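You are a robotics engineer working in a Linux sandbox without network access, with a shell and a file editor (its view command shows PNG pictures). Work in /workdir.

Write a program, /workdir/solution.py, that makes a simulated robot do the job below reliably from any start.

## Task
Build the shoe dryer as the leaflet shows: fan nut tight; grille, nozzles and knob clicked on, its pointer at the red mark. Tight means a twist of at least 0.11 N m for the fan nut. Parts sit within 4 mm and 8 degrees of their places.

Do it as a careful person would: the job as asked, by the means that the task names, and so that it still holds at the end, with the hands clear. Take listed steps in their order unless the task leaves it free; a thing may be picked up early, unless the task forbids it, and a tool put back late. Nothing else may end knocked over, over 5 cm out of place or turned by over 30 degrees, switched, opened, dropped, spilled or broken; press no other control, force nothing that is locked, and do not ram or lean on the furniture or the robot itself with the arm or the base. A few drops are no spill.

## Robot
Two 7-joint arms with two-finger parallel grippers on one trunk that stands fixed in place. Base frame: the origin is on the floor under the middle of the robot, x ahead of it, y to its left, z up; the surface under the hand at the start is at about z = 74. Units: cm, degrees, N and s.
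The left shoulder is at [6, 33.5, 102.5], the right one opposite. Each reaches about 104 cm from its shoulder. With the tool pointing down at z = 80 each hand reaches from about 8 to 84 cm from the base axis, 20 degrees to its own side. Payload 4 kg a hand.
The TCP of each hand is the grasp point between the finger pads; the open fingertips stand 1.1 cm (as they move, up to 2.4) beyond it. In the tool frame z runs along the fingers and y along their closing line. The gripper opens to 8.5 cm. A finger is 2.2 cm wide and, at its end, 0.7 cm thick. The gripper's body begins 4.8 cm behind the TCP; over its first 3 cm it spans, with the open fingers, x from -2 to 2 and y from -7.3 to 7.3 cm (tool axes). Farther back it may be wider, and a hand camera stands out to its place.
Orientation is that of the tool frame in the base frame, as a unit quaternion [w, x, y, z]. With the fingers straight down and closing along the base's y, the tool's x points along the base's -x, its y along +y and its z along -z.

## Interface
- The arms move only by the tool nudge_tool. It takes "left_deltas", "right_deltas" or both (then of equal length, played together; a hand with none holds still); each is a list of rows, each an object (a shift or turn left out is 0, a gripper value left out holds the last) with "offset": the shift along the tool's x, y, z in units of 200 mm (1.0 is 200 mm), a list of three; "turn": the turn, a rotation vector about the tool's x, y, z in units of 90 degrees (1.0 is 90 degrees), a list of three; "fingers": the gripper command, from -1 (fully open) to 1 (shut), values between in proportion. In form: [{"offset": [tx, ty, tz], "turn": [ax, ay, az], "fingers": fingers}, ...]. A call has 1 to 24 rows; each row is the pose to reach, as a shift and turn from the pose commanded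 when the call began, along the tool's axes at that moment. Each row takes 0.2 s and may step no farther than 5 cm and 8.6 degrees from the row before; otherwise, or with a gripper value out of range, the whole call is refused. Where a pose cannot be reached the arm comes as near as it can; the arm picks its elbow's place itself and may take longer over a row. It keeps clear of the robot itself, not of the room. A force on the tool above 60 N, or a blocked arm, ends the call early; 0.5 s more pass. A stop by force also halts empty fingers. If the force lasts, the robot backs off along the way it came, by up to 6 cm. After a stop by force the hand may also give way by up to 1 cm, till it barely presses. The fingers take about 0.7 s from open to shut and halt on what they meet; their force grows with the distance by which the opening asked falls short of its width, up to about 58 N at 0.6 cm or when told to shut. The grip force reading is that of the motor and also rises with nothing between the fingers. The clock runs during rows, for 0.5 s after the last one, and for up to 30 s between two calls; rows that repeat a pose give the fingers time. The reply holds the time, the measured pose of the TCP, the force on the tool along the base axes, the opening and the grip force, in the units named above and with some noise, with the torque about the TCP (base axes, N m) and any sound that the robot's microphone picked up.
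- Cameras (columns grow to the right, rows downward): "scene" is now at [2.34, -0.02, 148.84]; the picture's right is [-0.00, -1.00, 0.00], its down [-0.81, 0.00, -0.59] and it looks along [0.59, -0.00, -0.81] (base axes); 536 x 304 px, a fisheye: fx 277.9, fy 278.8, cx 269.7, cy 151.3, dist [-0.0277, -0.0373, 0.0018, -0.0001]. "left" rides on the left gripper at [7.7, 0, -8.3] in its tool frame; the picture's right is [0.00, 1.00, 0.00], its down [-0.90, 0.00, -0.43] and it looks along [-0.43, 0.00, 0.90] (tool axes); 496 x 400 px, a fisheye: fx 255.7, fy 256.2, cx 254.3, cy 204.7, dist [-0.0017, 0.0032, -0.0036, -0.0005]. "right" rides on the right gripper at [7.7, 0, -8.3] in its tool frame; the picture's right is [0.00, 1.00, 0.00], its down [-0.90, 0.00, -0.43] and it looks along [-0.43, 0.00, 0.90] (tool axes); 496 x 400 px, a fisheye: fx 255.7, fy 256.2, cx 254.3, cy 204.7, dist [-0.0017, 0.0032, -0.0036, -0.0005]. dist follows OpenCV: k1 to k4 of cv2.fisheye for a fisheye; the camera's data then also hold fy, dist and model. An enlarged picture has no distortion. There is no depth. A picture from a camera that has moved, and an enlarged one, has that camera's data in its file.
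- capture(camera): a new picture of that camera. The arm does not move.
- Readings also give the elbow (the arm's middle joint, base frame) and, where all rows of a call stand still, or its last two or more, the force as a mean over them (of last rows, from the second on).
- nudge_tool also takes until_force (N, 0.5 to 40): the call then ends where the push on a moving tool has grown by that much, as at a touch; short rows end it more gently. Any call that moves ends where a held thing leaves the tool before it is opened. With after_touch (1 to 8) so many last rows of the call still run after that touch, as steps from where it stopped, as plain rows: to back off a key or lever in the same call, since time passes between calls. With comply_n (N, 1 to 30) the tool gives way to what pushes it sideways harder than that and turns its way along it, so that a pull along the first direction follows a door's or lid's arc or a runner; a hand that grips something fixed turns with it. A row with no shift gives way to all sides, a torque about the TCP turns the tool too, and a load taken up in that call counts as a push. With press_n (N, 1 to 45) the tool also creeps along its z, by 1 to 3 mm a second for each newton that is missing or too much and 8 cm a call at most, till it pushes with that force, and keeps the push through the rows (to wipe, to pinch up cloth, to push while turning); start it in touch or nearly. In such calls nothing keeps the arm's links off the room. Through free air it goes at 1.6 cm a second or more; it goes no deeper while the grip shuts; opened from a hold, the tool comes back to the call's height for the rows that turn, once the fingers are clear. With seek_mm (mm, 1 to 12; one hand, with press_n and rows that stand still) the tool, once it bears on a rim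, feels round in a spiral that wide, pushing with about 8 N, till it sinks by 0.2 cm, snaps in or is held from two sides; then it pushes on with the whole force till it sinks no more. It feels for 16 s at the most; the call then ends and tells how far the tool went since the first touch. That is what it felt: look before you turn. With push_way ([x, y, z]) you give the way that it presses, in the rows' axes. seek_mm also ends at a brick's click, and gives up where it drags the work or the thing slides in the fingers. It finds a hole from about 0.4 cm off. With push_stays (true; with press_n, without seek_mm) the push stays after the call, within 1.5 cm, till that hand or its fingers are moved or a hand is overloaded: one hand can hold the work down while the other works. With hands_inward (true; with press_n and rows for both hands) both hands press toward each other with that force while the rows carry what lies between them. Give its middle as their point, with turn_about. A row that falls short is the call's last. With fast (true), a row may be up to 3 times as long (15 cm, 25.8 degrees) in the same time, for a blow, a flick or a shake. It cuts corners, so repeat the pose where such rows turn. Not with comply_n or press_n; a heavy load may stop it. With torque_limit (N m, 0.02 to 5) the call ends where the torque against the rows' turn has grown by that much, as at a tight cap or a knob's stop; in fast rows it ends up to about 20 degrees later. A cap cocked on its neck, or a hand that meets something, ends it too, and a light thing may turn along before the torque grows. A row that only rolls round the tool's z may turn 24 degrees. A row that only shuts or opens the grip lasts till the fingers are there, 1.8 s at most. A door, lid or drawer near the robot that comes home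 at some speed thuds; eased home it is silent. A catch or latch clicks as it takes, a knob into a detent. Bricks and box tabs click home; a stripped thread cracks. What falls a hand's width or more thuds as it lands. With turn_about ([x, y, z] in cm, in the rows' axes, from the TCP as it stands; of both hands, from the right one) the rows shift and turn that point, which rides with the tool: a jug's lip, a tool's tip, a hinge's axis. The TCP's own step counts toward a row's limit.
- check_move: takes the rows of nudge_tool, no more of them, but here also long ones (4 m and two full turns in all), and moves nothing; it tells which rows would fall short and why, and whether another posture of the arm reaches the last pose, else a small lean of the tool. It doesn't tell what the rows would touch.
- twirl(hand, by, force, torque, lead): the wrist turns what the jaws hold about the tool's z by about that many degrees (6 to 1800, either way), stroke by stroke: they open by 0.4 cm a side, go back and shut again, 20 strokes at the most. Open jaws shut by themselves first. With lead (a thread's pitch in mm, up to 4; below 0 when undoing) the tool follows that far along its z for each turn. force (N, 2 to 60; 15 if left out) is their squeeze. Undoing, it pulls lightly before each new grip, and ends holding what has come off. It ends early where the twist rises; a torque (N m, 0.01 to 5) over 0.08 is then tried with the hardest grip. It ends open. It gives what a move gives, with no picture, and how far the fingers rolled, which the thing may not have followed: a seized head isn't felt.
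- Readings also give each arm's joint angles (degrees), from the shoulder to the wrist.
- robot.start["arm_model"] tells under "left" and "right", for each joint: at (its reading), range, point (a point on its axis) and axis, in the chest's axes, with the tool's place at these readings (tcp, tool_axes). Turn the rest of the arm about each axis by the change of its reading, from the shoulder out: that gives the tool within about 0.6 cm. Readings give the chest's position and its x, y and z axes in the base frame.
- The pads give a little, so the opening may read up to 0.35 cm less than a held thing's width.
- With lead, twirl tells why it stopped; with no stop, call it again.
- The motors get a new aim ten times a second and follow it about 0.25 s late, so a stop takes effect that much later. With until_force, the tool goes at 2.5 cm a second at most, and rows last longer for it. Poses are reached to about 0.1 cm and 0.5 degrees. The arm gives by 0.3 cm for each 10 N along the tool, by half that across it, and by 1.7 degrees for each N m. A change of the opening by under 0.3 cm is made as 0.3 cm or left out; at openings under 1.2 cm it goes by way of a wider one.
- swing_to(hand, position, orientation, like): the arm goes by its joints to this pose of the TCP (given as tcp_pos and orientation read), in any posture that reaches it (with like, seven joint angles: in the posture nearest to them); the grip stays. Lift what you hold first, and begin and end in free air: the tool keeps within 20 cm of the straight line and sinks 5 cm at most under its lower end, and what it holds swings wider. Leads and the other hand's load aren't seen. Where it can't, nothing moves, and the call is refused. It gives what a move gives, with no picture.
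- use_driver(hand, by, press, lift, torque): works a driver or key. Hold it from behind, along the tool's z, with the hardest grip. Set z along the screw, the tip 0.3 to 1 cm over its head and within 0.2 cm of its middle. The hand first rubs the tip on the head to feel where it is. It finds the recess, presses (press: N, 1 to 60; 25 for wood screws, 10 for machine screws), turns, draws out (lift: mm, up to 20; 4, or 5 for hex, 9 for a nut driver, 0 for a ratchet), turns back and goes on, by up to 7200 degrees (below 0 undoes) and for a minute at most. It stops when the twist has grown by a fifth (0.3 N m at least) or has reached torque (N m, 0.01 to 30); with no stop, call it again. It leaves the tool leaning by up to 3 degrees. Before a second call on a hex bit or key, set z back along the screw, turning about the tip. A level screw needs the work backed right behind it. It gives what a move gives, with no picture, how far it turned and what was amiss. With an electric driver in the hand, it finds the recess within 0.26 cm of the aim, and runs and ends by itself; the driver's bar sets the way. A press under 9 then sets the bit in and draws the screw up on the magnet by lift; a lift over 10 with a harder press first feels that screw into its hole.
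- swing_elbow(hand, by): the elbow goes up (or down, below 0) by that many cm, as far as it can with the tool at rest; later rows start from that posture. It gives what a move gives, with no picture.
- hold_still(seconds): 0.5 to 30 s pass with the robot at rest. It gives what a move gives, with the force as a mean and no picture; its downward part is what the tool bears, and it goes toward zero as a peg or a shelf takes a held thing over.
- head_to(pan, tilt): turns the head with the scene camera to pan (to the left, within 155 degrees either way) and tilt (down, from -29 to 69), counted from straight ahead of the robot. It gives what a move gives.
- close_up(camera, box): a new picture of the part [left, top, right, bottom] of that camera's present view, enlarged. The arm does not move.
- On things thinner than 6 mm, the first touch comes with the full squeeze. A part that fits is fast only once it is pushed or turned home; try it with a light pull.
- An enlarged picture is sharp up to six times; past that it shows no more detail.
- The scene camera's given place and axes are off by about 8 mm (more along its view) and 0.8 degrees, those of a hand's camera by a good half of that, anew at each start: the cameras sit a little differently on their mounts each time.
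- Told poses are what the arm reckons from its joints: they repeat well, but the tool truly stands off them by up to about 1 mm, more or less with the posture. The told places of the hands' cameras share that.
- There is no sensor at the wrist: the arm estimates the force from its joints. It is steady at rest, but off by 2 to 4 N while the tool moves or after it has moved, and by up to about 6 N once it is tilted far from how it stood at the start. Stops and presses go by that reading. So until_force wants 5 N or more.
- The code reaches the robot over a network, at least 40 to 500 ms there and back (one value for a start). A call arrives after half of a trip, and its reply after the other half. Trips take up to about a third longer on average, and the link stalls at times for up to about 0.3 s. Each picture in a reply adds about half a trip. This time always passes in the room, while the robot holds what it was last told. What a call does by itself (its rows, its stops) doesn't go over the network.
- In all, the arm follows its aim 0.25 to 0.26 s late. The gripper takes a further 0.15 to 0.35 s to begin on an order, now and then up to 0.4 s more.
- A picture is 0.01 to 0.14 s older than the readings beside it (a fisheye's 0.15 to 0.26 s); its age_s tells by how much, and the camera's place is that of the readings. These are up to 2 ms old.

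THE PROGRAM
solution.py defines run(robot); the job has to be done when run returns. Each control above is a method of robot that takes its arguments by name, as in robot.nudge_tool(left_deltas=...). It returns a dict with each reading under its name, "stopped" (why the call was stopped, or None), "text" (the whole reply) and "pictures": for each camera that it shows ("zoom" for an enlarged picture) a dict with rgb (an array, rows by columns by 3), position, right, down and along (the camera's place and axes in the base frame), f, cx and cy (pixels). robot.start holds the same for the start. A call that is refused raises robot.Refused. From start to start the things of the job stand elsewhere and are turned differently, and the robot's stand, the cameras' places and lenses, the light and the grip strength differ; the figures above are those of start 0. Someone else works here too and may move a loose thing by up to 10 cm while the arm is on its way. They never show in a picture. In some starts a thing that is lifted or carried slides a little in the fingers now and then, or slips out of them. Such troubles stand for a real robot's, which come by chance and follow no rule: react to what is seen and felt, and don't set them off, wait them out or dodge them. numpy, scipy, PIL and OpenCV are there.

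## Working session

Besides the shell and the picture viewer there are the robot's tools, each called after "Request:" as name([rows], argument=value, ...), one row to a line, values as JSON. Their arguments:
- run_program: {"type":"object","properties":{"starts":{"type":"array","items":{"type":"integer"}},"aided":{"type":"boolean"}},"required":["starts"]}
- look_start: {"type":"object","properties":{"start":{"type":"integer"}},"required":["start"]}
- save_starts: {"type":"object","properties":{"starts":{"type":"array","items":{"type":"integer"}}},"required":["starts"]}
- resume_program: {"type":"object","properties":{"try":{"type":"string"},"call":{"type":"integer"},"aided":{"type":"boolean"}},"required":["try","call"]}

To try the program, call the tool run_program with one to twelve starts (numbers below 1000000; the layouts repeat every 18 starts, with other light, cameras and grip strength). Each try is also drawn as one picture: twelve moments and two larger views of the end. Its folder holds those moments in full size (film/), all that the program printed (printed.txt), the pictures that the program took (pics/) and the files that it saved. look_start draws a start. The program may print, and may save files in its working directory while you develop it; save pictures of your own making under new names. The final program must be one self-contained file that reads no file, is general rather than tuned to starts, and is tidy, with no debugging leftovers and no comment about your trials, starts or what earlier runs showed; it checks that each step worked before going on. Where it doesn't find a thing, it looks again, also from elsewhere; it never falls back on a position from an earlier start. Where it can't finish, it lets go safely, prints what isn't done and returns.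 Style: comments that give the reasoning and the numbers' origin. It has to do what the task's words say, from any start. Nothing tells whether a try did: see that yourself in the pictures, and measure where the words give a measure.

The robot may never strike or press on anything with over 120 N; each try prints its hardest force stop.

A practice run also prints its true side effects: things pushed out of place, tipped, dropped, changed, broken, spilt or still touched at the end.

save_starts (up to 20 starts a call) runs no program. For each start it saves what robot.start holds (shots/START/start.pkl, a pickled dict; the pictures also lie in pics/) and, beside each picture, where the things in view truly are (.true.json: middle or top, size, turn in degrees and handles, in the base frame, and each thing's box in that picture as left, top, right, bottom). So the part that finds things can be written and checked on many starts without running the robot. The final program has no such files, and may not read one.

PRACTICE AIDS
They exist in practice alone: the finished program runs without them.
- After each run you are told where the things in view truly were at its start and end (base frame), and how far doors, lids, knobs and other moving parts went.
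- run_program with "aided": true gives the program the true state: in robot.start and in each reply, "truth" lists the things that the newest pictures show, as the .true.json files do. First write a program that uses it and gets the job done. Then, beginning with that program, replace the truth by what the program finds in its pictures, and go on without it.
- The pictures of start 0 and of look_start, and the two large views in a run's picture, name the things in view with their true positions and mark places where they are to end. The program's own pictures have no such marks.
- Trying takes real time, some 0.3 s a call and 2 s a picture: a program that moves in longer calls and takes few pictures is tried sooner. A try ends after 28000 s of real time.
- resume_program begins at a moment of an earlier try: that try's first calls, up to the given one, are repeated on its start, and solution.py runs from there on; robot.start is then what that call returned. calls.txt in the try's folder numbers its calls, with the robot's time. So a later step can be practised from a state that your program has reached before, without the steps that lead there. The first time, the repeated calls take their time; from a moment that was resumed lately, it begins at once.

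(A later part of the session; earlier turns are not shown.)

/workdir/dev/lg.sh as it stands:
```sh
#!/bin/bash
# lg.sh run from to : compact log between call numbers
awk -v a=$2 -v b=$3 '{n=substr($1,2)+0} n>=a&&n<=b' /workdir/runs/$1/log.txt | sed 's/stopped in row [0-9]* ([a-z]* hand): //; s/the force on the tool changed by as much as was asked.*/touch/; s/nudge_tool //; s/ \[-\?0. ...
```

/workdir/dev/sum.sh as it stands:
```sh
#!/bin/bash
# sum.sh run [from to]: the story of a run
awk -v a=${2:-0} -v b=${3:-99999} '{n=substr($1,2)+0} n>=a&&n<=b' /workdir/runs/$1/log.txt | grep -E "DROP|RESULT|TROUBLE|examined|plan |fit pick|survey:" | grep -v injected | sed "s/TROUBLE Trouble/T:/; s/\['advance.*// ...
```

```bash
cd /workdir; dev/sum.sh 019_start1004 0 99999 150 | awk '!(/\|/ && $1==last){print} {last=$1}' | head -90
```

```text
[45 88s] survey: missing [] odd []
[48 plan right tilt 0 0.6 from [33.4,-38.9,74.9] ptilt 0 to [48.9,-2.1,81.0] | filter score 0.88 err[-0.09,-0.03,0.03] truetilt 0
[63 143s] RESULT 2 filter ok
[66 plan right tilt 0 2.2 from [56.2,-40.3,74.9] ptilt 0 to [48.9,-2.1,81.8] | grille score 0.85 err[-0.12,-0.03,0.04] truetilt 0
[98 194s] RESULT 3 grille ok
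[101 plan right tilt 0 0.7 from [41.8,-28.1,74.9] ptilt 0 to [39.1,-2.1,80.5] | 0.83 err[-0.17,-0.06,0.04] truetilt 0 dyaw 0
[108 214s] DROP knob ([41.9,-28.0,77.9],0,[76.9,78.9]) HARD
[142 278s]  examined [40.5,-18.5,76.1] score 0.70 tilt 178 err[-1.36,9.5,-1.84] truetilt 0 dyaw -167
[142 278s] survey: missing [] odd [('knob',[40.5,-18.5,76.1],178,'err[-1.36,9.5,-1.84] truetilt 0 dyaw -167')]
[146 plan right tilt 135 -6.7 from [40.5,-18.5,77.0] ptilt 178 to [52.5,-38.1,76.4] | 0.70 err[-1.34,9.47,-1.94] truetilt 0 dyaw -168
[163 324s]  examined [52.0,-37.3,76.5] score 0.59 tilt 85 err[-0.09,-0.07,0.11] truetilt 84 dyaw 74
[166 plan right tilt 45 -5.8 from [52.0,-38.3,76.4] ptilt 85 to [32.0,-44.5,74.9] | 0.77 err[-0.06,-0.02,0.06] truetilt 84 dyaw 74
[179 plan right tilt 0 -0.4 from [32.0,-44.6,74.9] ptilt 0 to [39.2,-2.0,80.5] | 0.68 err[-0.07,0.06,0.03] truetilt 0 dyaw 0
[196 384s] RESULT 4 knob ok
[199 plan right tilt 0 1.7 from [48.5,-24.0,74.9] ptilt 0 to [58.7,-2.1,77.8] | 0.95 err[-0.11,-0.09,0.02] truetilt 0 dyaw -180
[206 405s] DROP cartridge ([53.1,-15.2,82.9],0,[80.4,85.4]) HARD
[239 482s]  examined [53.0,-15.3,83.0] score 0.75 tilt 90 err[-0.15,-0.06,0.08] truetilt 0 dyaw 0
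[239 482s] survey: missing [] odd [('cartridge',[53.0,-15.3,83.0],90,'err[-0.15,-0.06,0.08] truetilt 0 dyaw 0')]
[242 plan right tilt 45 -4.2 from [54.1,-17.5,83.0] ptilt 90 to [40.5,-37.6,74.9] | 0.91 err[-0.11,-0.01,0.07] truetilt 0 dyaw -0
[255 plan right tilt 0 1.4 from [40.5,-37.6,74.9] ptilt 1 to [58.7,-2.1,77.8] | 0.88 err[-0.1,-0.03,0.04] truetilt 90 dyaw 50
[275 548s] RESULT 5 cartridge ok
[278 plan right tilt 0 0.1 from [37.5,19.0,74.9] ptilt 0 to [57.3,-12.8,81.4] | strainer score 0.85 err[-0.04,-0.13,0.06] truetilt 0
[285 569s] DROP strainer ([56.3,3.3,81.1],0,[80.4,81.9]) HARD
[319 636s]  examined [56.2,3.3,81.2] score 0.79 tilt 1 err[-0.1,0.0,0.11] truetilt 0
[319 636s] survey: missing [] odd [('strainer',[56.2,3.3,81.2],1,'err[-0.1,0.0,0.11] truetilt 0')]
[324 plan right tilt 10 -0.5 from [37.8,25.9,74.9] ptilt 0 to [57.5,-12.9,81.4] | strainer score 0.88 err[-0.07,-0.12,0.06] truetilt 0
[336 676s] RESULT 6 strainer ok
[340 plan left tilt 0 -0.5 from [37.5,39.9,74.9] ptilt 0 to [57.4,8.7,81.4] | strainer score 0.89 err[-0.06,-0.11,0.06] truetilt 0
[347 698s] DROP strainer ([45.5,29.8,76.6],67,[74.5,78.7]) HARD
[381 770s]  examined [45.4,29.8,76.7] score 0.69 tilt 67 err[-0.09,-0.03,0.19] truetilt 67
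(1 false) [397 810s]  examined [56.2,3.3,81.2] score 0.79 tilt 1 err[-0.09,-0.01,0.11] truetilt 0
[397 810s] survey: missing [] odd [('strainer',[45.4,29.8,76.7],67,'err[-0.09,-0.03,0.19] truetilt 67'),('strainer',[56.2,3.3,81.2],1,'err[-0.09,-0.01
[400 plan left tilt 0 -0.5 from [37.6,33.0,74.9] ptilt 0 to [57.5,8.7,81.4] | strainer score 0.88 err[-0.07,-0.07,0.06] truetilt 0
[405 828s] T: a part slipped out of the fingers 
[441 903s]  examined [45.4,29.8,76.7] score 0.67 tilt 66 err[-0.07,-0.02,0.09] truetilt 67
[449 922s]  examined [61.0,-2.4,81.9] score 0.46 tilt 74 err[4.65,-5.68,0.85] truetilt 0
[456 937s]  examined [56.2,3.3,81.2] score 0.80 tilt 1 err[-0.09,-0.0,0.12] truetilt 0
[456 937s] survey: missing [] odd [('strainer',[45.4,29.8,76.7],66,'err[-0.07,-0.02,0.09] truetilt 67'),('strainer',[56.2,3.3,81.2],1,'err[-0.09,-0.0,
[461 plan left tilt 0 -0.6 from [41.1,35.7,74.9] ptilt 0 to [57.5,8.8,81.4] | strainer score 0.56 err[-0.08,-0.11,0.08] truetilt 180
[461 952s] T: the strainer is not as it was seen 
[496 1024s]  examined [41.0,35.7,75.7] score 0.55 tilt 2 err[-0.06,-0.06,0.06] truetilt 180
[503 1044s]  examined [45.4,29.8,76.6] score 0.71 tilt 67 err[-0.06,-0.03,0.03] truetilt 67
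[511 1067s]  examined [60.8,-3.1,81.4] score 0.48 tilt 78 err[4.48,-6.39,0.32] truetilt 0
[519 1086s]  examined [56.2,3.3,81.2] score 0.76 tilt 1 err[-0.1,-0.01,0.08] truetilt 0
(3 false) [540 1166s] survey: missing ['strainer'] odd [('strainer',[45.4,29.8,76.6],67,'err[-0.06,-0.03,0.03] truetilt 67'),('strainer',[56.2,3.3,81.
[568 1247s]  examined [41.0,35.7,75.6] score 0.66 tilt 178 err[-0.05,-0.08,0.02] truetilt 180
[575 1264s]  examined [45.5,29.7,76.6] score 0.73 tilt 68 err[-0.05,-0.07,0.04] truetilt 67
[581 1275s]  examined [56.2,3.3,81.2] score 0.79 tilt 1 err[-0.1,-0.02,0.12] truetilt 0
[581 1275s] survey: missing [] odd [('strainer',[41.0,35.7,75.6],178,'err[-0.05,-0.08,0.02] truetilt 180'),('strainer',[45.5,29.7,76.6],68,'err[-0.05,
[584 plan left tilt 0 -0.8 from [56.2,3.3,80.5] ptilt 1 to [57.5,8.7,81.4] | strainer score 0.86 err[-0.1,0.02,0.14] truetilt 0
[595 1304s] RESULT 7 strainer ok
[600 plan right tilt 135 -7.4 from [41.0,35.7,76.5] ptilt 178 to [32.4,38.8,76.5] | strainer score 0.73 err[-0.09,-0.12,0.1] truetilt 180
[605 1328s] T: a part slipped out of the fingers ['set_down','carry','travel','go','follow','_nudge2','nudge']
[605 1328s] T: a part slipped out of the fingers 
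[640 1406s]  examined [45.4,29.8,76.7] score 0.64 tilt 67 err[-0.07,-0.02,0.11] truetilt 67
[640 1406s] survey: missing [] odd [('strainer',[45.4,29.8,76.7],67,'err[-0.07,-0.02,0.11] truetilt 67')]
[643 plan left tilt 0 1.9 from [46.9,18.9,74.9] ptilt 0 to [30.5,1.4,74.9] | nozzle score 0.70 err[-0.08,-0.05,0.02] truetilt 0
[646 1428s] T: the fingers met something beside the blue nozzle 
[680 1499s]  examined [45.4,29.8,76.7] score 0.66 tilt 67 err[-0.08,-0.0,0.1] truetilt 67
[686 1513s]  examined [43.5,18.5,76.6] score 0.63 tilt 91 err[-0.03,-0.02,0.07] truetilt 90
[686 1513s] survey: missing [] odd [('strainer',[45.4,29.8,76.7],67,'err[-0.08,-0.0,0.1] truetilt 67'),('strainer',[43.5,18.5,76.6],91,'err[-0.03,-0.0
[690 plan right tilt 90 -1.4 from [44.2,18.8,76.5] ptilt 91 to [30.0,15.7,76.5] | strainer score 0.63 err[-0.12,-0.05,-0.01] truetilt 90
[708 1565s]  examined [30.2,15.2,76.6] score 0.64 tilt 90 err[-0.03,0.02,0.06] truetilt 90
[714 plan right tilt 45 -7.0 from [30.2,16.0,76.5] ptilt 90 to [30.0,32.0,74.9] | strainer score 0.88 err[-0.04,0.25,0.02] truetilt 90
[728 plan right tilt 10 -0.8 from [30.0,32.1,74.9] ptilt 0 to [40.5,-12.8,81.4] | strainer score 0.86 err[-0.08,-0.15,0.06] truetilt 0
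[735 1627s] DROP strainer ([31.5,28.8,75.6],0,[74.9,76.4]) easy
[738 plan right tilt 0 -0.6 from [31.5,28.8,74.9] ptilt 0 to [40.5,-12.8,81.4] | strainer score 0.83 err[-0.08,-0.11,0.06] truetilt 0
[745 1646s] DROP strainer ([35.0,12.8,75.6],0,[74.9,76.4]) easy
[748 plan right tilt 0 -0.5 from [35.0,12.8,74.9] ptilt 0 to [40.5,-12.8,81.4] | strainer score 0.78 err[-0.03,-0.06,0.06] truetilt 0
[755 1665s] DROP strainer ([29.2,7.2,75.6],0,[74.9,76.4]) easy
[758 plan right tilt 0 0.0 from [29.2,7.2,74.9] ptilt 0 to [40.5,-12.8,81.4] | strainer score 0.86 err[-0.1,-0.14,0.06] truetilt 0
[765 1683s] DROP strainer ([29.2,7.2,77.6],0,[76.9,78.4]) HARD
[799 1753s]  examined [45.4,29.8,76.7] score 0.70 tilt 68 err[-0.09,-0.02,0.07] truetilt 67
[799 1753s] survey: missing [] odd [('strainer',[45.4,29.8,76.7],68,'err[-0.09,-0.02,0.07] truetilt 67')]
[804 plan right tilt 0 -0.0 from [28.8,5.1,74.9] ptilt 0 to [40.5,-12.8,81.4] | strainer score 0.64 err[-0.09,-0.12,0.07] truetilt 180
[804 1768s] T: the strainer is not as it was seen 
[840 1845s]  examined [28.9,5.2,75.5] score 0.57 tilt 177 err[0.02,-0.04,-0.09] truetilt 180
[848 1869s]  examined [45.4,29.8,76.6] score 0.71 tilt 68 err[-0.06,-0.01,0.01] truetilt 67
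[855 1886s]  examined [60.9,-2.5,81.8] score 0.48 tilt 74 err[3.33,10.21,3.16] truetilt 0
(3 false) [874 1953s] survey: missing ['strainer'] odd [('strainer',[45.4,29.8,76.6],68,'err[-0.06,-0.01,0.01] truetilt 67')]
[905 2043s]  examined [28.8,5.1,75.5] score 0.55 tilt 178 err[-0.09,-0.07,-0.09] truetilt 180
[912 2061s]  examined [45.4,29.7,76.6] score 0.71 tilt 68 err[-0.06,-0.06,0.03] truetilt 67
(3 false) [932 2138s] survey: missing ['strainer'] odd [('strainer',[45.4,29.7,76.6],68,'err[-0.06,-0.06,0.03] truetilt 67')]
[936 plan left tilt 0 1.9 from [47.0,18.9,74.9] ptilt 0 to [30.0,1.4,74.9] | nozzle score 0.69 err[-0.04,-0.05,0.02] truetilt 0
[949 plan left tilt 0 1.6 from [47.0,34.0,74.9] ptilt 0 to [40.0,17.9,74.9] | nozzle score 0.72 err[-0.05,-0.12,0.02] truetilt 0
[963 plan left tilt 45 -5.4 from [45.9,29.2,76.4] ptilt 68 to [35.5,39.4,74.9] | strainer score 0.76 err[-0.13,-0.0,0.04] truetilt 67
[968 2219s] T: a part slipped out of the fingers ['set_down','carry','travel','go','follow','_nudge2','nudge']
[968 2219s] T: a part slipped out of the fingers 
[1003 2290s]  examined [28.8,5.2,75.7] score 0.56 tilt 177 err[-0.09,-0.02,0.05] truetilt 180
```

```bash
cd /workdir; dev/sum.sh 019_start1006 0 99999 150 | awk '!(/\|/ && $1==last){print} {last=$1}' | head -80
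```

```text
[44 94s] survey: missing [] odd []
[47 plan right tilt 0 1.4 from [48.1,-39.7,75.0] ptilt 0 to [54.1,-11.9,81.2] | filter score 0.88 err[-0.02,-0.02,0.1] truetilt 0
[62 151s] RESULT 2 filter ok
[65 plan right tilt 0 2.3 from [60.5,-49.5,75.0] ptilt 0 to [54.0,-12.1,81.9] | grille score 0.85 err[-0.03,-0.01,0.11] truetilt 0
[83 188s] RESULT 3 grille ok
[86 plan right tilt 0 1.1 from [47.4,-56.5,75.0] ptilt 0 to [44.2,-12.1,80.6] | 0.83 err[-0.05,-0.03,0.13] truetilt 0 dyaw 2
[93 209s] DROP knob ([47.5,-55.5,75.9],0,[74.9,77.0]) easy
[96 plan right tilt 0 1.1 from [47.5,-55.5,75.0] ptilt 0 to [44.2,-12.1,80.6] | 0.82 err[-0.05,-0.08,0.13] truetilt 0 dyaw -1
[103 229s] DROP knob ([45.7,-42.0,76.4],90,[74.3,78.5]) HARD
[137 298s]  examined [45.7,-42.0,76.6] score 0.64 tilt 91 err[0.01,-0.02,0.22] truetilt 90 dyaw -87
[137 298s] survey: missing [] odd [('knob',[45.7,-42.0,76.6],91,'err[0.01,-0.02,0.22] truetilt 90 dyaw -87')]
[140 plan right tilt 75 -13.9 from [46.7,-42.4,76.5] ptilt 91 to [64.1,-52.5,75.0] | 0.68 err[0.09,-0.03,0.1] truetilt 90 dyaw -87
[155 plan right tilt 0 1.0 from [64.1,-52.4,75.0] ptilt 0 to [44.3,-12.0,80.6] | 0.75 err[-0.06,0.06,0.14] truetilt 0 dyaw 142
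[174 plan right tilt 0 1.0 from [44.2,-12.1,80.6] ptilt 0 to [44.3,-12.0,80.6] | 0.75 err[-0.02,0.05,0.08] truetilt 0 dyaw -0
[195 406s] T: the knob is not home 
[221 plan right tilt 0 1.2 from [44.2,-12.0,80.6] ptilt 0 to [44.3,-11.9,80.6] | 0.73 err[0.02,0.06,0.14] truetilt 0 dyaw 1
[242 491s] survey: missing [] odd [('knob',[44.2,-11.9,81.6],0,'err[-0.06,0.07,0.12] truetilt 0 dyaw 0')]
[247 plan left tilt 0 0.9 from [44.2,-11.9,80.6] ptilt 0 to [44.3,-11.9,80.6] | 0.70 err[0.11,0.07,0.11] truetilt 0 dyaw -2
[252 516s] T: a part slipped out of the fingers 
[277 plan right tilt 0 1.2 from [42.8,-13.0,80.6] ptilt 0 to [42.9,-12.9,80.6] | 0.84 err[-0.05,0.02,0.1] truetilt 0 dyaw 3
[298 598s] survey: missing [] odd [('knob',[42.7,-12.9,81.6],0,'err[-0.06,0.04,0.11] truetilt 0 dyaw 2')]
[301 plan right tilt 0 0.9 from [42.7,-12.9,80.6] ptilt 0 to [42.9,-12.9,80.6] | 0.85 err[-0.03,0.0,0.1] truetilt 0 dyaw 2
[307 615s] T: the dryer is not where it was seen 
[340 plan right tilt 0 1.2 from [42.2,-13.2,80.6] ptilt 0 to [42.4,-13.0,80.6] | 0.85 err[-0.08,0.05,0.12] truetilt 0 dyaw 2
[361 714s] survey: missing [] odd [('knob',[42.2,-13.1,81.6],0,'err[-0.07,0.05,0.1] truetilt 0 dyaw 2')]
[365 plan left tilt 0 0.9 from [42.2,-13.1,80.6] ptilt 0 to [42.4,-13.0,80.6] | 0.74 err[0.14,0.07,0.09] truetilt 0 dyaw -2
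[370 736s] T: a part slipped out of the fingers 
[395 plan right tilt 0 1.2 from [41.5,-15.0,80.6] ptilt 0 to [41.6,-14.9,80.6] | 0.85 err[-0.08,-0.03,0.09] truetilt 0 dyaw 2
[416 821s] survey: missing [] odd [('knob',[41.5,-14.9,81.6],0,'err[-0.09,-0.05,0.11] truetilt 0 dyaw 2')]
[419 plan right tilt 0 0.9 from [41.5,-14.9,80.6] ptilt 0 to [41.6,-14.9,80.6] | 0.84 err[-0.08,-0.06,0.11] truetilt 0 dyaw 2
[424 838s] T: a part slipped out of the fingers 
[425 842s] RESULT 4 knob FAILED
(1 false) [460 928s]  examined [39.9,-16.7,81.7] score 1.00 tilt 1 err[0.05,-0.09,0.33] truetilt 0 dyaw 1
[460 928s] survey: missing [] odd [('knob',[39.9,-16.7,81.7],1,'err[0.05,-0.09,0.33] truetilt 0 dyaw 1')]
[463 plan right tilt 0 1.4 from [34.9,-37.9,75.0] ptilt 0 to [57.8,-8.7,78.0] | 0.92 err[-0.02,-0.04,0.18] truetilt 0 dyaw 180
[470 953s] DROP cartridge ([38.4,-33.6,77.4],0,[74.9,79.9]) easy
[473 plan right tilt 0 1.3 from [38.4,-33.6,75.0] ptilt 0 to [57.8,-8.7,78.0] | 0.93 err[-0.04,-0.06,0.09] truetilt 0 dyaw -0
[480 972s] DROP cartridge ([42.6,-34.8,76.0],90,[74.9,77.1]) HARD
[514 1075s]  examined [39.9,-16.7,81.7] score 0.97 tilt 1 err[0.05,-0.09,0.31] truetilt 0 dyaw 1
[521 1093s]  examined [42.6,-34.8,76.2] score 0.76 tilt 90 err[0.01,-0.02,0.22] truetilt 90 dyaw 81
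[521 1093s] survey: missing [] odd [('knob',[39.9,-16.7,81.7],1,'err[0.05,-0.09,0.31] truetilt 0 dyaw 1'),('cartridge',[42.6,-34.8,76.2],90,'err[0.01,
[525 plan right tilt 75 -8.2 from [44.6,-33.3,76.1] ptilt 90 to [57.9,-54.2,75.0] | 0.98 err[0.06,0.12,0.11] truetilt 90 dyaw 81
[540 plan right tilt 0 1.7 from [57.9,-54.2,75.0] ptilt 0 to [57.7,-8.7,78.0] | 0.95 err[0.03,-0.18,0.19] truetilt 0 dyaw -180
[565 1185s] RESULT 5 cartridge ok
[568 plan right tilt 0 0.1 from [42.9,15.9,75.0] ptilt 0 to [61.0,-19.1,81.6] | strainer score 0.86 err[0.08,-0.1,0.15] truetilt 0
[575 1206s] DROP strainer ([47.9,6.1,75.6],0,[74.9,76.4]) easy
[578 plan right tilt 0 0.1 from [42.6,9.0,75.0] ptilt 0 to [61.0,-19.1,81.6] | strainer score 0.88 err[0.01,-0.1,0.14] truetilt 0
[585 1226s] DROP strainer ([49.0,-3.0,81.1],0,[80.3,81.8]) HARD
[619 1312s]  examined [40.0,-16.7,81.7] score 0.97 tilt 1 err[0.09,-0.11,0.3] truetilt 0 dyaw 1
(2 false) [641 1375s]  examined [62.6,9.1,75.8] score 0.53 tilt 5 err[14.74,3.03,0.17] truetilt 0
[648 1420s]  examined [49.0,-3.1,81.4] score 0.65 tilt 1 err[0.03,-0.11,0.25] truetilt 0
[648 1420s] survey: missing [] odd [('knob',[40.0,-16.7,81.7],1,'err[0.09,-0.11,0.3] truetilt 0 dyaw 1'),('strainer',[49.0,-3.1,81.4],1,'err[0.03,-0.1
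[651 plan right tilt 0 -0.1 from [49.0,-3.1,80.6] ptilt 1 to [61.1,-19.1,81.6] | strainer score 0.78 err[0.09,-0.11,0.23] truetilt 0
[662 1452s] RESULT 6 strainer ok
[666 plan left tilt 0 -0.3 from [42.6,23.1,75.0] ptilt 0 to [52.2,0.7,81.6] | strainer score 0.85 err[0.15,0.07,0.13] truetilt 0
[673 1478s] DROP strainer ([41.1,2.1,75.6],180,[74.8,76.3]) HARD
[699 1538s]  examined [40.0,-16.7,81.7] score 1.00 tilt 1 err[0.09,-0.11,0.29] truetilt 0 dyaw 1
[699 1538s] survey: missing [] odd [('knob',[40.0,-16.7,81.7],1,'err[0.09,-0.11,0.29] truetilt 0 dyaw 1')]
[703 plan left tilt 0 -0.4 from [38.6,31.1,75.0] ptilt 0 to [52.3,0.7,81.6] | strainer score 0.87 err[0.15,0.08,0.14] truetilt 0
[714 1574s] RESULT 7 strainer ok
[718 plan right tilt 0 -1.8 from [41.3,2.2,75.0] ptilt 0 to [45.8,-25.9,81.6] | strainer score 0.55 err[0.13,-0.03,0.16] truetilt 180
[718 1585s] T: the strainer is not as it was seen 
[754 1680s]  examined [40.0,-16.7,81.7] score 0.86 tilt 2 err[0.12,-0.09,0.3] truetilt 0 dyaw 0
[762 1702s]  examined [41.2,2.1,75.5] score 0.60 tilt 179 err[0.15,0.05,-0.1] truetilt 180
[762 1702s] survey: missing [] odd [('knob',[40.0,-16.7,81.7],2,'err[0.12,-0.09,0.3] truetilt 0 dyaw 0'),('strainer',[41.2,2.1,75.5],179,'err[0.15,0.0
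[767 plan right tilt 135 -6.1 from [41.2,2.2,76.5] ptilt 179 to [35.8,-32.8,76.6] | strainer score 0.70 err[0.01,0.03,0.19] truetilt 180
[785 1758s]  examined [35.5,-32.3,76.6] score 0.54 tilt 89 err[-0.03,-0.11,0.25] truetilt 90
[789 plan right tilt 45 -6.9 from [35.8,-33.0,76.6] ptilt 89 to [62.9,-47.7,75.0] | strainer score 0.84 err[0.08,-0.08,0.18] truetilt 90
[794 1788s] T: a part slipped out of the fingers ['set_down','carry','travel','go','follow','_nudge2','nudge']
[794 1788s] T: a part slipped out of the fingers 
[823 1857s]  examined [40.0,-16.7,81.7] score 0.96 tilt 1 err[0.09,-0.12,0.3] truetilt 0 dyaw 2
[823 1857s] survey: missing [] odd [('knob',[40.0,-16.7,81.7],1,'err[0.09,-0.12,0.3] truetilt 0 dyaw 2')]
[828 plan right tilt 0 0.2 from [62.6,-48.0,75.0] ptilt 0 to [45.6,-26.0,81.6] | strainer score 0.90 err[-0.11,-0.06,0.13] truetilt 0
[835 1889s] DROP strainer ([56.2,-43.2,75.6],180,[74.9,76.4]) HARD
[862 1957s]  examined [40.0,-16.7,81.7] score 0.93 tilt 1 err[0.07,-0.08,0.32] truetilt 0 dyaw 1
[862 1957s] survey: missing [] odd [('knob',[40.0,-16.7,81.7],1,'err[0.07,-0.08,0.32] truetilt 0 dyaw 1')]
[865 plan right tilt 0 0.1 from [56.3,-43.2,75.0] ptilt 0 to [45.6,-26.0,81.6] | strainer score 0.56 err[-0.0,-0.03,0.17] truetilt 180
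[865 1966s] T: the strainer is not as it was seen 
[900 2055s]  examined [40.0,-16.7,81.7] score 0.96 tilt 1 err[0.09,-0.09,0.34] truetilt 0 dyaw 1
[906 2069s]  examined [56.2,-43.2,75.6] score 0.60 tilt 180 err[-0.02,-0.02,0.03] truetilt 180
```

```bash
cd /workdir; dev/lg.sh 019_start1006 152 256 200
```

```text
[155 339s]   fit pick knob score 0.75 shown 1.00 n 482 moved [-0.1, 0.1, 0.01] [-0.0, 0.0, 0.1] err[-0.06, 0.06, 0.14] truetilt 0 dyaw 142
[155 339s]   fit pick knob score 0.75 shown 1.00 n 306 moved [0.0, -0.07, -0.02] err[-0.06, -0.01, 0.12] truetilt 0 dyaw -37
[158 347s]   gripped 2.96
[162 354s]   fit see_load knob score 0.71 shown 1.00 n 188 moved [-0.05, -0.07, -0.22] [0.1, -0.1, 0.0] err[-0.06, -0.07, 0.08] truetilt 1 dyaw 139
[162 354s]   fit aim dryer score 0.73 shown 0.23 n 227 moved [-0.13, -0.04, 0.0] [0.0, 0.0, 0.1] [53.97, -12.0, 80.5]
[164 359s]     {'until_force': 9} z 84.19 F [0.5, -2.0, 3.4] touch
[167 363s]     {} z 84.06 F [-4.8, -4.3, 20.3] heard: snap
[168 364s]   leaned gap -0.02 click True lastF [-4.8, -4.3, 20.3]
[168 364s]   inserted gap -0.02 xy [-0.01, -0.02] home True
[171 367s]   fit identify knob score 0.76 shown 1.00 n 476 moved [0.01, -0.05, -0.04] err[-0.02, -0.07, 0.08] truetilt 0 dyaw 139
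[171 367s]   fit identify knob score 0.82 shown 1.00 n 476 moved [0.0, 0.0, 0.2] err[-0.02, -0.07, 0.08] truetilt 0 dyaw 1
[171 367s]   fit identify knob score 0.76 shown 1.00 n 476 moved [0.01, -0.05, -0.73] err[-0.02, -0.07, 0.08] truetilt 0 dyaw 139
[171 367s]   fit identify knob score 0.82 shown 1.00 n 476 moved [0.0, 0.0, 0.2] err[-0.02, -0.07, 0.08] truetilt 0 dyaw 1
[171 367s]   inspect proud -0.04
[171 367s]  plan right tilt 0 merit 1.0 from [44.2, -12.1, 80.6] ptilt 0 to [44.3, -12.0, 80.6]
[174 374s]   fit pick knob score 0.75 shown 1.00 n 480 moved [-0.01, 0.12, 0.0] [0.0, 0.0, -1.7] err[-0.02, 0.05, 0.08] truetilt 0 dyaw -0
[174 374s]   fit pick knob score 0.74 shown 1.00 n 305 moved [-0.02, -0.07, -0.03] [-0.0, 0.0, 0.2] err[-0.04, -0.02, 0.06] truetilt 0 dyaw 180
[177 382s]   gripped 2.96
[178 383s]     {'torque_limit': 0.3} z 83.89 F [0.3, -1.6, 2.6] the torque grew by the amount asked; 
[181 387s]   fit identify knob score 0.71 shown 1.00 n 482 moved [0.0, 0.06, 0.01] err[-0.03, 0.05, 0.13] truetilt 0 dyaw 138
[181 387s]   fit identify knob score 0.75 shown 1.00 n 482 moved [0.0, 0.0, 0.3] err[-0.03, 0.05, 0.13] truetilt 0 dyaw 0
[181 387s]   fit identify knob score 0.71 shown 1.00 n 482 moved [0.0, 0.06, -0.68] err[-0.03, 0.04, 0.14] truetilt 0 dyaw 138
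[181 387s]   fit identify knob score 0.75 shown 1.00 n 482 moved [0.0, 0.0, 0.3] err[-0.03, 0.04, 0.14] truetilt 0 dyaw 0
[181 387s]   inspect proud 0.01
[184 394s]     {'until_force': 9} z 84.97 F [-0.1, -0.8, 2.8] touch
[193 404s]   leaned gap -0.07 click False lastF [-12.6, -5.3, 55.1]
[194 406s]   pressed proud -0.07
[195 406s]   fit identify knob score 0.75 shown 1.00 n 453 moved [0.03, 0.08, 0.02] err[-0.0, 0.07, 0.14] truetilt 0 dyaw 138
[195 406s]   fit identify knob score 0.79 shown 1.00 n 453 moved [0.0, 0.0, -0.4] err[-0.0, 0.07, 0.14] truetilt 0 dyaw -0
[195 406s]   fit identify knob score 0.75 shown 1.00 n 453 moved [0.03, 0.08, -0.67] err[-0.0, 0.06, 0.15] truetilt 0 dyaw 138
[195 406s]   fit identify knob score 0.79 shown 1.00 n 453 moved [0.0, 0.0, 0.0] err[-0.0, 0.06, 0.15] truetilt 0 dyaw 0
[195 406s]   inspect proud 0.02
[195 406s] TROUBLE Trouble the knob is not home ['advance', '_install2', 'install']
[216 443s]   fit refined dryer score 0.60 shown 0.40 n 1938 moved [0.17, 0.07, 0.0] [54.14, -11.92, 80.5]
[216 443s]  try_place
[218 452s]   fit identify knob score 0.76 shown 1.00 n 482 moved [-0.14, -0.11, 0.03] err[-0.01, -0.04, 0.14] truetilt 0 dyaw 138
[218 452s]   fit identify knob score 0.81 shown 1.00 n 482 moved [0.0, 0.0, 1.4] err[-0.01, -0.04, 0.14] truetilt 0 dyaw 1
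[218 452s]   fit identify knob score 0.76 shown 1.00 n 483 moved [-0.14, -0.11, -0.67] err[-0.0, -0.04, 0.15] truetilt 0 dyaw 138
[218 452s]   fit identify knob score 0.81 shown 1.00 n 483 moved [0.0, 0.0, 1.3] err[-0.0, -0.04, 0.15] truetilt 0 dyaw 1
[218 452s]   inspect proud 0.03
[218 452s]  plan right tilt 0 merit 1.2 from [44.2, -12.0, 80.6] ptilt 0 to [44.3, -11.9, 80.6]
[221 459s]   fit pick knob score 0.73 shown 1.00 n 479 moved [0.03, 0.1, -0.0] err[0.02, 0.06, 0.14] truetilt 0 dyaw 1
[221 459s]   fit pick knob score 0.67 shown 1.00 n 305 moved [-0.03, -0.06, -0.03] [0.0, -0.0, 0.2] err[-0.01, -0.0, 0.11] truetilt 0 dyaw -178
[224 467s]   gripped 2.96
[225 468s]     {'torque_limit': 0.3} z 83.97 F [0.3, -1.1, 0.7] the torque grew by the amount asked; 
[228 471s]   fit identify knob score 0.69 shown 1.00 n 478 moved [-0.12, -0.01, -0.0] err[0.02, 0.05, 0.11] truetilt 0 dyaw 135
[228 471s]   fit identify knob score 0.73 shown 1.00 n 478 moved [0.0, 0.0, -0.3] err[0.01, 0.05, 0.11] truetilt 0 dyaw -0
[228 471s]   fit identify knob score 0.69 shown 1.00 n 478 moved [-0.12, -0.02, -0.69] err[0.01, 0.05, 0.12] truetilt 0 dyaw 135
[228 471s]   fit identify knob score 0.73 shown 1.00 n 478 moved [0.0, 0.0, -0.5] err[0.01, 0.05, 0.12] truetilt 0 dyaw -0
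[228 471s]   inspect proud 0.01
[231 478s]     {'until_force': 9} z 84.99 F [0.0, -0.2, 3.3] touch
[240 488s]   leaned gap -0.05 click False lastF [-12.3, -5.4, 54.4]
[241 491s]   pressed proud -0.05
[242 491s]   fit identify knob score 0.72 shown 1.00 n 451 moved [-0.09, 0.01, -0.0] err[-0.05, 0.07, 0.11] truetilt 0 dyaw 135
[242 491s]   fit identify knob score 0.76 shown 1.00 n 451 moved [0.0, 0.0, 0.0] err[-0.06, 0.07, 0.11] truetilt 0 dyaw 0
[242 491s]   fit identify knob score 0.72 shown 1.00 n 451 moved [-0.09, 0.01, -0.69] err[-0.06, 0.07, 0.12] truetilt 0 dyaw 135
[242 491s]   fit identify knob score 0.76 shown 1.00 n 451 moved [0.0, 0.0, -0.0] err[-0.06, 0.07, 0.12] truetilt 0 dyaw 0
[242 491s]   inspect proud 0.01
[242 491s] survey: missing [] dryer [54.14, -11.92, 80.5] 0.07 odd [('knob', [44.2, -11.9, 81.6], 0, 'err[-0.06, 0.07, 0.12] truetilt 0 dyaw 0')]
[242 491s] == step 4 knob
[242 491s]  plan left tilt 0 merit 0.9 from [44.2, -11.9, 80.6] ptilt 0 to [44.3, -11.9, 80.6]
[247 504s]   fit pick knob score 0.70 shown 1.00 n 473 moved [0.17, 0.0, -0.02] [0.0, 0.0, -1.5] err[0.11, 0.07, 0.11] truetilt 0 dyaw -2
[247 504s]   fit pick knob score 0.68 shown 1.00 n 298 moved [-0.05, -0.03, -0.03] [0.0, 0.0, 0.2] err[0.06, 0.04, 0.08] truetilt 0 dyaw 179
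[250 512s]   gripped 2.96
[252 516s]     {} z 89.23 F [0.6, -1.3, 0.3] the held thing left the tool; 
[252 516s] TROUBLE Trouble a part slipped out of the fingers ['advance', '_install2', 'install', 'carry', 'travel', 'go', 'follow', '_nudge2', 'nudge']
```

```bash
cd /workdir; dev/sum.sh 019_start1007 0 99999 150 | awk '!(/\|/ && $1==last){print} {last=$1}' | head -70
```

```text
[44 93s] survey: missing [] odd []
[47 plan right tilt 0 1.5 from [49.7,-21.0,74.9] ptilt 0 to [54.0,3.1,81.1] | filter score 0.88 err[0.01,0.06,0.05] truetilt 0
[61 148s] RESULT 2 filter ok
[64 plan right tilt 0 2.3 from [62.7,-36.4,74.9] ptilt 0 to [54.0,3.1,81.8] | grille score 0.86 err[0.01,0.08,0.05] truetilt 0
[97 203s] RESULT 3 grille ok
[100 plan right tilt 0 1.1 from [52.1,-38.5,74.9] ptilt 0 to [44.2,3.1,80.5] | 0.82 err[-0.02,0.11,0.04] truetilt 0 dyaw 2
[107 224s] DROP knob ([45.4,-15.2,76.4],90,[74.6,78.1]) HARD
[143 301s]  examined [45.4,-15.2,76.5] score 0.72 tilt 91 err[0.01,0.02,0.06] truetilt 90 dyaw -95
[143 301s] survey: missing [] odd [('knob',[45.4,-15.2,76.5],91,'err[0.01,0.02,0.06] truetilt 90 dyaw -95')]
[147 plan right tilt 45 -6.7 from [44.7,-14.5,76.4] ptilt 91 to [60.5,-32.4,74.9] | 0.76 err[-0.08,0.07,0.03] truetilt 90 dyaw -95
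[162 plan right tilt 0 1.0 from [60.4,-32.3,74.9] ptilt 0 to [44.2,3.1,80.5] | 0.84 err[0.03,0.06,0.04] truetilt 0 dyaw 2
[195 392s] T: the knob is not home 
[222 plan left tilt 0 1.2 from [44.2,3.1,80.5] ptilt 0 to [44.2,3.1,80.5] | 0.82 err[-0.1,0.07,-0.01] truetilt 0 dyaw -3
[244 474s] survey: missing [] odd []
[244 474s] RESULT 4 knob ok
[248 plan right tilt 0 0.3 from [44.1,-33.5,74.9] ptilt 0 to [63.7,3.1,77.9] | 0.98 err[0.0,0.07,0.01] truetilt 0 dyaw -0
[255 499s] DROP cartridge ([56.5,-14.1,76.0],90,[74.9,77.1]) HARD
[291 599s]  examined [56.5,-14.0,76.1] score 0.82 tilt 90 err[0.01,0.08,0.07] truetilt 90 dyaw -114
[291 599s] survey: missing [] odd [('cartridge',[56.5,-14.0,76.1],90,'err[0.01,0.08,0.07] truetilt 90 dyaw -114')]
[294 plan right tilt 90 -2.3 from [59.0,-14.0,76.0] ptilt 90 to [63.6,-31.9,76.0] | 0.98 err[0.01,0.12,0.03] truetilt 90 dyaw -114
[310 642s]  examined [63.7,-34.4,76.1] score 0.96 tilt 90 err[0.05,0.03,0.08] truetilt 90 dyaw 49
[313 plan right tilt 45 -4.9 from [63.7,-31.9,76.0] ptilt 90 to [45.6,-37.4,74.9] | 0.98 err[0.05,0.01,0.04] truetilt 90 dyaw 49
[319 667s] T: a part slipped out of the fingers ['set_down','carry','travel','go','follow','_nudge2','nudge']
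[319 667s] T: a part slipped out of the fingers 
[356 769s]  examined [29.8,-47.9,75.2] score 0.86 tilt 90 err[-0.01,0.03,0.07] truetilt 90 dyaw 79
[356 769s] survey: missing [] odd [('cartridge',[29.8,-47.9,75.2],90,'err[-0.01,0.03,0.07] truetilt 90 dyaw 79')]
[361 plan left tilt 45 -5.8 from [29.7,-50.4,75.2] ptilt 90 to [50.5,-37.4,74.9] | 0.88 err[-0.06,0.01,0.02] truetilt 90 dyaw 79
[377 plan right tilt 10 0.5 from [50.6,-37.4,74.9] ptilt 0 to [63.7,3.1,77.9] | 0.96 err[-0.01,0.04,0.01] truetilt 0 dyaw -180
[404 864s] RESULT 5 cartridge ok
[407 plan right tilt 10 -0.6 from [42.8,24.0,74.9] ptilt 0 to [62.5,-7.7,81.5] | strainer score 0.89 err[-0.01,0.03,0.06] truetilt 0
[414 884s] DROP strainer ([47.4,21.1,75.6],180,[74.9,76.4]) HARD
[434 917s] survey: missing [] odd []
[437 plan right tilt 19 -1.4 from [42.9,31.1,74.9] ptilt 0 to [62.6,-7.7,81.5] | strainer score 0.88 err[-0.01,0.04,0.06] truetilt 0
[449 951s] RESULT 6 strainer ok
[453 plan left tilt 0 -0.3 from [42.6,45.0,74.9] ptilt 0 to [62.7,13.9,81.5] | strainer score 0.88 err[-0.01,-0.0,0.04] truetilt 0
[460 974s] DROP strainer ([43.5,43.2,75.6],0,[74.9,76.4]) easy
[463 plan left tilt 0 -0.4 from [43.5,43.2,74.9] ptilt 0 to [62.7,13.9,81.5] | strainer score 0.85 err[0.0,0.04,0.07] truetilt 0
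[470 996s] DROP strainer ([56.6,23.4,75.6],0,[74.9,76.4]) easy
[473 plan left tilt 0 -0.3 from [42.7,38.0,74.9] ptilt 0 to [62.7,13.9,81.5] | strainer score 0.88 err[0.01,-0.01,0.07] truetilt 0
[480 1016s] DROP strainer ([57.2,21.0,76.5],49,[74.3,78.7]) HARD
[513 1086s]  examined [57.2,21.0,76.5] score 0.68 tilt 50 err[-0.01,0.04,0.03] truetilt 49
[513 1086s] survey: missing [] odd [('strainer',[57.2,21.0,76.5],50,'err[-0.01,0.04,0.03] truetilt 49')]
[516 plan left tilt 0 -1.6 from [47.3,21.2,74.9] ptilt 0 to [62.6,13.9,81.5] | strainer score 0.67 err[0.04,0.07,0.06] truetilt 180
[516 1092s] T: the strainer is not as it was seen 
[551 1169s]  examined [47.4,21.1,75.5] score 0.58 tilt 1 err[0.0,0.04,-0.06] truetilt 180
[557 1182s]  examined [57.2,21.0,76.5] score 0.69 tilt 50 err[-0.01,0.05,0.0] truetilt 49
[557 1182s] survey: missing [] odd [('strainer',[57.2,21.0,76.5],50,'err[-0.01,0.05,0.0] truetilt 49')]
[560 plan left tilt 0 -1.8 from [47.4,21.1,74.9] ptilt 1 to [62.6,13.9,81.5] | strainer score 0.66 err[0.04,0.05,0.07] truetilt 180
[560 1189s] T: the strainer is not as it was seen 
[595 1266s]  examined [47.4,21.1,75.5] score 0.59 tilt 0 err[0.0,0.04,-0.09] truetilt 180
[601 1279s]  examined [57.2,21.1,76.5] score 0.67 tilt 50 err[-0.02,0.06,0.01] truetilt 49
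[601 1279s] survey: missing [] odd [('strainer',[57.2,21.1,76.5],50,'err[-0.02,0.06,0.01] truetilt 49')]
[604 plan left tilt 0 -1.7 from [47.4,21.1,74.9] ptilt 0 to [62.6,13.9,81.5] | strainer score 0.63 err[0.05,0.04,0.07] truetilt 180
[604 1286s] T: the strainer is not as it was seen 
[639 1362s]  examined [47.4,21.1,75.5] score 0.58 tilt 1 err[0.02,0.04,-0.09] truetilt 180
[645 1376s]  examined [57.2,21.0,76.5] score 0.70 tilt 50 err[-0.03,0.04,-0.01] truetilt 49
(1 false) [662 1450s]  examined [66.0,3.4,81.6] score 0.48 tilt 102 err[3.37,11.21,2.98] truetilt 0
(1 false) [670 1473s] survey: missing ['strainer'] odd [('strainer',[57.2,21.0,76.5],50,'err[-0.03,0.04,-0.01] truetilt 49')]
[698 1558s]  examined [47.4,21.2,75.5] score 0.67 tilt 179 err[-0.01,0.06,-0.06] truetilt 180
[705 1576s]  examined [57.2,21.1,76.5] score 0.69 tilt 49 err[-0.02,0.07,0.02] truetilt 49
[705 1576s] survey: missing [] odd [('strainer',[47.4,21.2,75.5],179,'err[-0.01,0.06,-0.06] truetilt 180'),('strainer',[57.2,21.1,76.5],49,'err[-0.02,
[708 plan left tilt 30 -7.5 from [56.9,21.6,76.1] ptilt 49 to [35.1,44.6,74.9] | strainer score 0.74 err[0.04,0.1,0.08] truetilt 49
[722 plan left tilt 0 -0.5 from [35.1,44.6,74.9] ptilt 0 to [62.6,13.9,81.5] | strainer score 0.86 err[0.03,0.03,0.05] truetilt 0
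[734 1635s] RESULT 7 strainer ok
[737 plan left tilt 0 -1.6 from [56.6,23.5,74.9] ptilt 0 to [45.5,-7.7,81.5] | strainer score 0.88 err[-0.04,0.06,0.05] truetilt 0
[744 1655s] DROP strainer ([49.7,10.2,81.1],180,[80.4,81.9]) HARD
[778 1724s]  examined [47.4,21.2,75.5] score 0.64 tilt 180 err[0.02,0.06,-0.06] truetilt 180
[784 1738s]  examined [49.6,10.2,81.1] score 0.56 tilt 2 err[-0.05,-0.01,-0.01] truetilt 180
(2 false) [808 1831s]  examined [65.9,3.4,81.6] score 0.47 tilt 82 err[3.29,-10.42,3.02] truetilt 0
[808 1831s] survey: missing ['strainer'] odd [('strainer',[47.4,21.2,75.5],180,'err[0.02,0.06,-0.06] truetilt 180')]
```

```bash
cd /workdir; dev/lg.sh 019_start1007 145 246 200
```

```text
[147 313s]   fit pick knob score 0.76 shown 1.00 n 468 moved [-0.09, 0.05, 0.02] [-0.0, -0.0, -0.3] err[-0.08, 0.07, 0.03] truetilt 90 dyaw -95
[150 320s]   gripped 2.96
[150 320s]  set_down at [60.5, -32.4, 74.9] tilt 0
[154 328s]   fit see_load knob score 0.83 shown 0.99 n 543 moved [0.03, 0.19, 0.05] [2.6, -0.0, 0.7] err[0.0, 0.05, -0.04] truetilt 1 dyaw 1
[156 332s]     {'until_force': 6} z 77.71 F [0.3, 0.1, -0.9] touch
[158 336s] == step 4 knob
[158 336s]  plan right tilt 0 merit 1.0 from [60.4, -32.3, 74.9] ptilt 0 to [44.2, 3.1, 80.5]
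[162 344s]   fit pick knob score 0.84 shown 1.00 n 478 moved [0.01, -0.01, 0.02] [0.0, 0.0, 1.0] err[0.03, 0.06, 0.04] truetilt 0 dyaw 2
[162 344s]   fit pick knob score 0.77 shown 1.00 n 304 moved [0.02, -0.07, -0.02] [0.0, 0.0, 0.1] err[0.05, -0.01, 0.03] truetilt 0 dyaw -178
[165 351s]   gripped 2.96
[168 358s]   fit see_load knob score 0.80 shown 1.00 n 188 moved [0.0, 0.01, -0.07] [-0.0, 0.1, -1.1] err[-0.02, 0.04, 0.04] truetilt 0 dyaw 2
[168 358s]   fit aim dryer score 0.79 shown 0.23 n 223 moved [-0.0, 0.01, 0.0] [54.02, 3.1, 80.41]
[170 362s]     {'until_force': 9} z 84.61 F [0.6, 0.0, 1.7] touch
[179 372s]   leaned gap 0.08 click False lastF [-6.5, -5.3, 28.8]
[179 372s]   inserted gap 0.08 xy [-0.01, -0.02] home False
[182 375s]   fit identify knob score 0.84 shown 1.00 n 478 moved [0.02, 0.01, 0.11] err[-0.06, -0.0, 0.03] truetilt 0 dyaw 2
[182 375s]   fit identify knob score 0.84 shown 1.00 n 478 moved [0.0, 0.0, -0.4] err[-0.06, -0.0, 0.03] truetilt 0 dyaw -1
[182 375s]   fit identify knob score 0.84 shown 1.00 n 478 moved [0.02, 0.01, -0.58] err[-0.06, -0.0, 0.04] truetilt 0 dyaw 2
[182 375s]   fit identify knob score 0.84 shown 1.00 n 478 moved [0.0, 0.0, 0.3] err[-0.06, -0.0, 0.04] truetilt 0 dyaw -1
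[182 375s]   inspect proud 0.11
[185 382s]     {'until_force': 9} z 85.02 F [-1.9, 0.3, 1.7] touch
[192 389s]     {} z 84.86 F [-7.5, -7.8, 34.2] heard: snap
[193 390s]   leaned gap -0.05 click True lastF [-7.5, -7.8, 34.2]
[194 392s]   pressed proud 0.00
[195 392s]   fit identify knob score 0.86 shown 1.00 n 449 moved [0.01, -0.02, 0.03] err[-0.08, 0.06, 0.05] truetilt 0 dyaw 2
[195 392s]   fit identify knob score 0.86 shown 1.00 n 449 moved [0.0, 0.0, -1.1] err[-0.08, 0.06, 0.05] truetilt 0 dyaw -2
[195 392s]   fit identify knob score 0.87 shown 1.00 n 449 moved [0.01, -0.02, -0.66] err[-0.07, 0.06, 0.06] truetilt 0 dyaw 2
[195 392s]   fit identify knob score 0.86 shown 1.00 n 449 moved [0.0, 0.0, -1.1] err[-0.07, 0.06, 0.06] truetilt 0 dyaw -2
[195 392s]   inspect proud 0.04
[195 392s] TROUBLE Trouble the knob is not home ['advance', '_install2', 'install']
[216 426s]   fit refined dryer score 0.75 shown 0.42 n 1985 moved [0.02, 0.01, 0.0] [0.0, 0.0, -0.1] [54.04, 3.11, 80.41]
[216 426s]  try_place
[219 440s]   fit identify knob score 0.82 shown 1.00 n 486 moved [-0.03, -0.03, -0.04] err[-0.09, 0.08, -0.02] truetilt 0 dyaw 2
[219 440s]   fit identify knob score 0.83 shown 1.00 n 486 moved [0.0, 0.0, -1.3] err[-0.09, 0.08, -0.02] truetilt 0 dyaw -2
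[219 440s]   fit identify knob score 0.83 shown 1.00 n 486 moved [-0.03, -0.04, -0.74] err[-0.09, 0.08, -0.01] truetilt 0 dyaw 2
[219 440s]   fit identify knob score 0.83 shown 1.00 n 486 moved [0.0, 0.0, -1.3] err[-0.09, 0.08, -0.01] truetilt 0 dyaw -2
[219 440s]   inspect proud -0.04
[219 440s]  plan left tilt 0 merit 1.2 from [44.2, 3.1, 80.5] ptilt 0 to [44.2, 3.1, 80.5]
[222 443s]   fit pick knob score 0.82 shown 1.00 n 486 moved [-0.01, -0.01, 0.01] [0.0, 0.0, -0.2] err[-0.1, 0.07, -0.01] truetilt 0 dyaw -3
[222 443s]   fit pick knob score 0.71 shown 1.00 n 309 moved [0.06, -0.04, -0.02] [0.0, -0.0, 0.2] err[-0.04, 0.03, -0.03] truetilt 0 dyaw 178
[225 451s]   gripped 2.91
[226 452s]     {'torque_limit': 0.3} z 83.77 F [3.5, 1.8, -0.9] the torque grew by the amount asked; 
[229 455s]   fit identify knob score 0.82 shown 1.00 n 488 moved [-0.03, -0.06, -0.0] err[-0.09, 0.06, 0.02] truetilt 0 dyaw 1
[229 455s]   fit identify knob score 0.83 shown 1.00 n 488 moved [0.0, 0.0, -2.6] err[-0.09, 0.06, 0.02] truetilt 0 dyaw -2
[229 455s]   fit identify knob score 0.82 shown 1.00 n 488 moved [-0.02, -0.06, -0.7] err[-0.08, 0.06, 0.03] truetilt 0 dyaw 1
[229 455s]   fit identify knob score 0.83 shown 1.00 n 488 moved [0.0, 0.0, -2.6] err[-0.09, 0.05, 0.03] truetilt 0 dyaw -2
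[229 455s]   inspect proud -0.00
[232 461s]     {'until_force': 9} z 84.9 F [2.3, 1.1, 1.0] touch
[242 472s]   leaned gap -0.06 click False lastF [-8.5, 11.9, 51.8]
[243 474s]   pressed proud -0.06
[244 474s]   fit identify knob score 0.82 shown 1.00 n 457 moved [-0.03, -0.09, 0.0] err[-0.08, 0.03, 0.02] truetilt 0 dyaw 1
[244 474s]   fit identify knob score 0.82 shown 1.00 n 457 moved [0.0, 0.0, 0.9] err[-0.08, 0.03, 0.02] truetilt 0 dyaw 2
[244 474s]   fit identify knob score 0.82 shown 1.00 n 457 moved [-0.02, -0.09, -0.69] err[-0.08, 0.03, 0.03] truetilt 0 dyaw 1
[244 474s]   fit identify knob score 0.82 shown 1.00 n 457 moved [0.0, 0.0, 0.9] err[-0.08, 0.03, 0.03] truetilt 0 dyaw 2
[244 474s]   inspect proud 0.01
[244 474s] survey: missing [] dryer [54.04, 3.11, 80.41] -0.03 odd []
[244 474s] RESULT 4 knob ok
[244 474s] == step 5 cartridge
[244 474s]  plan right tilt 0 merit 0.3 from [44.1, -33.5, 74.9] ptilt 0 to [63.7, 3.1, 77.9]
```

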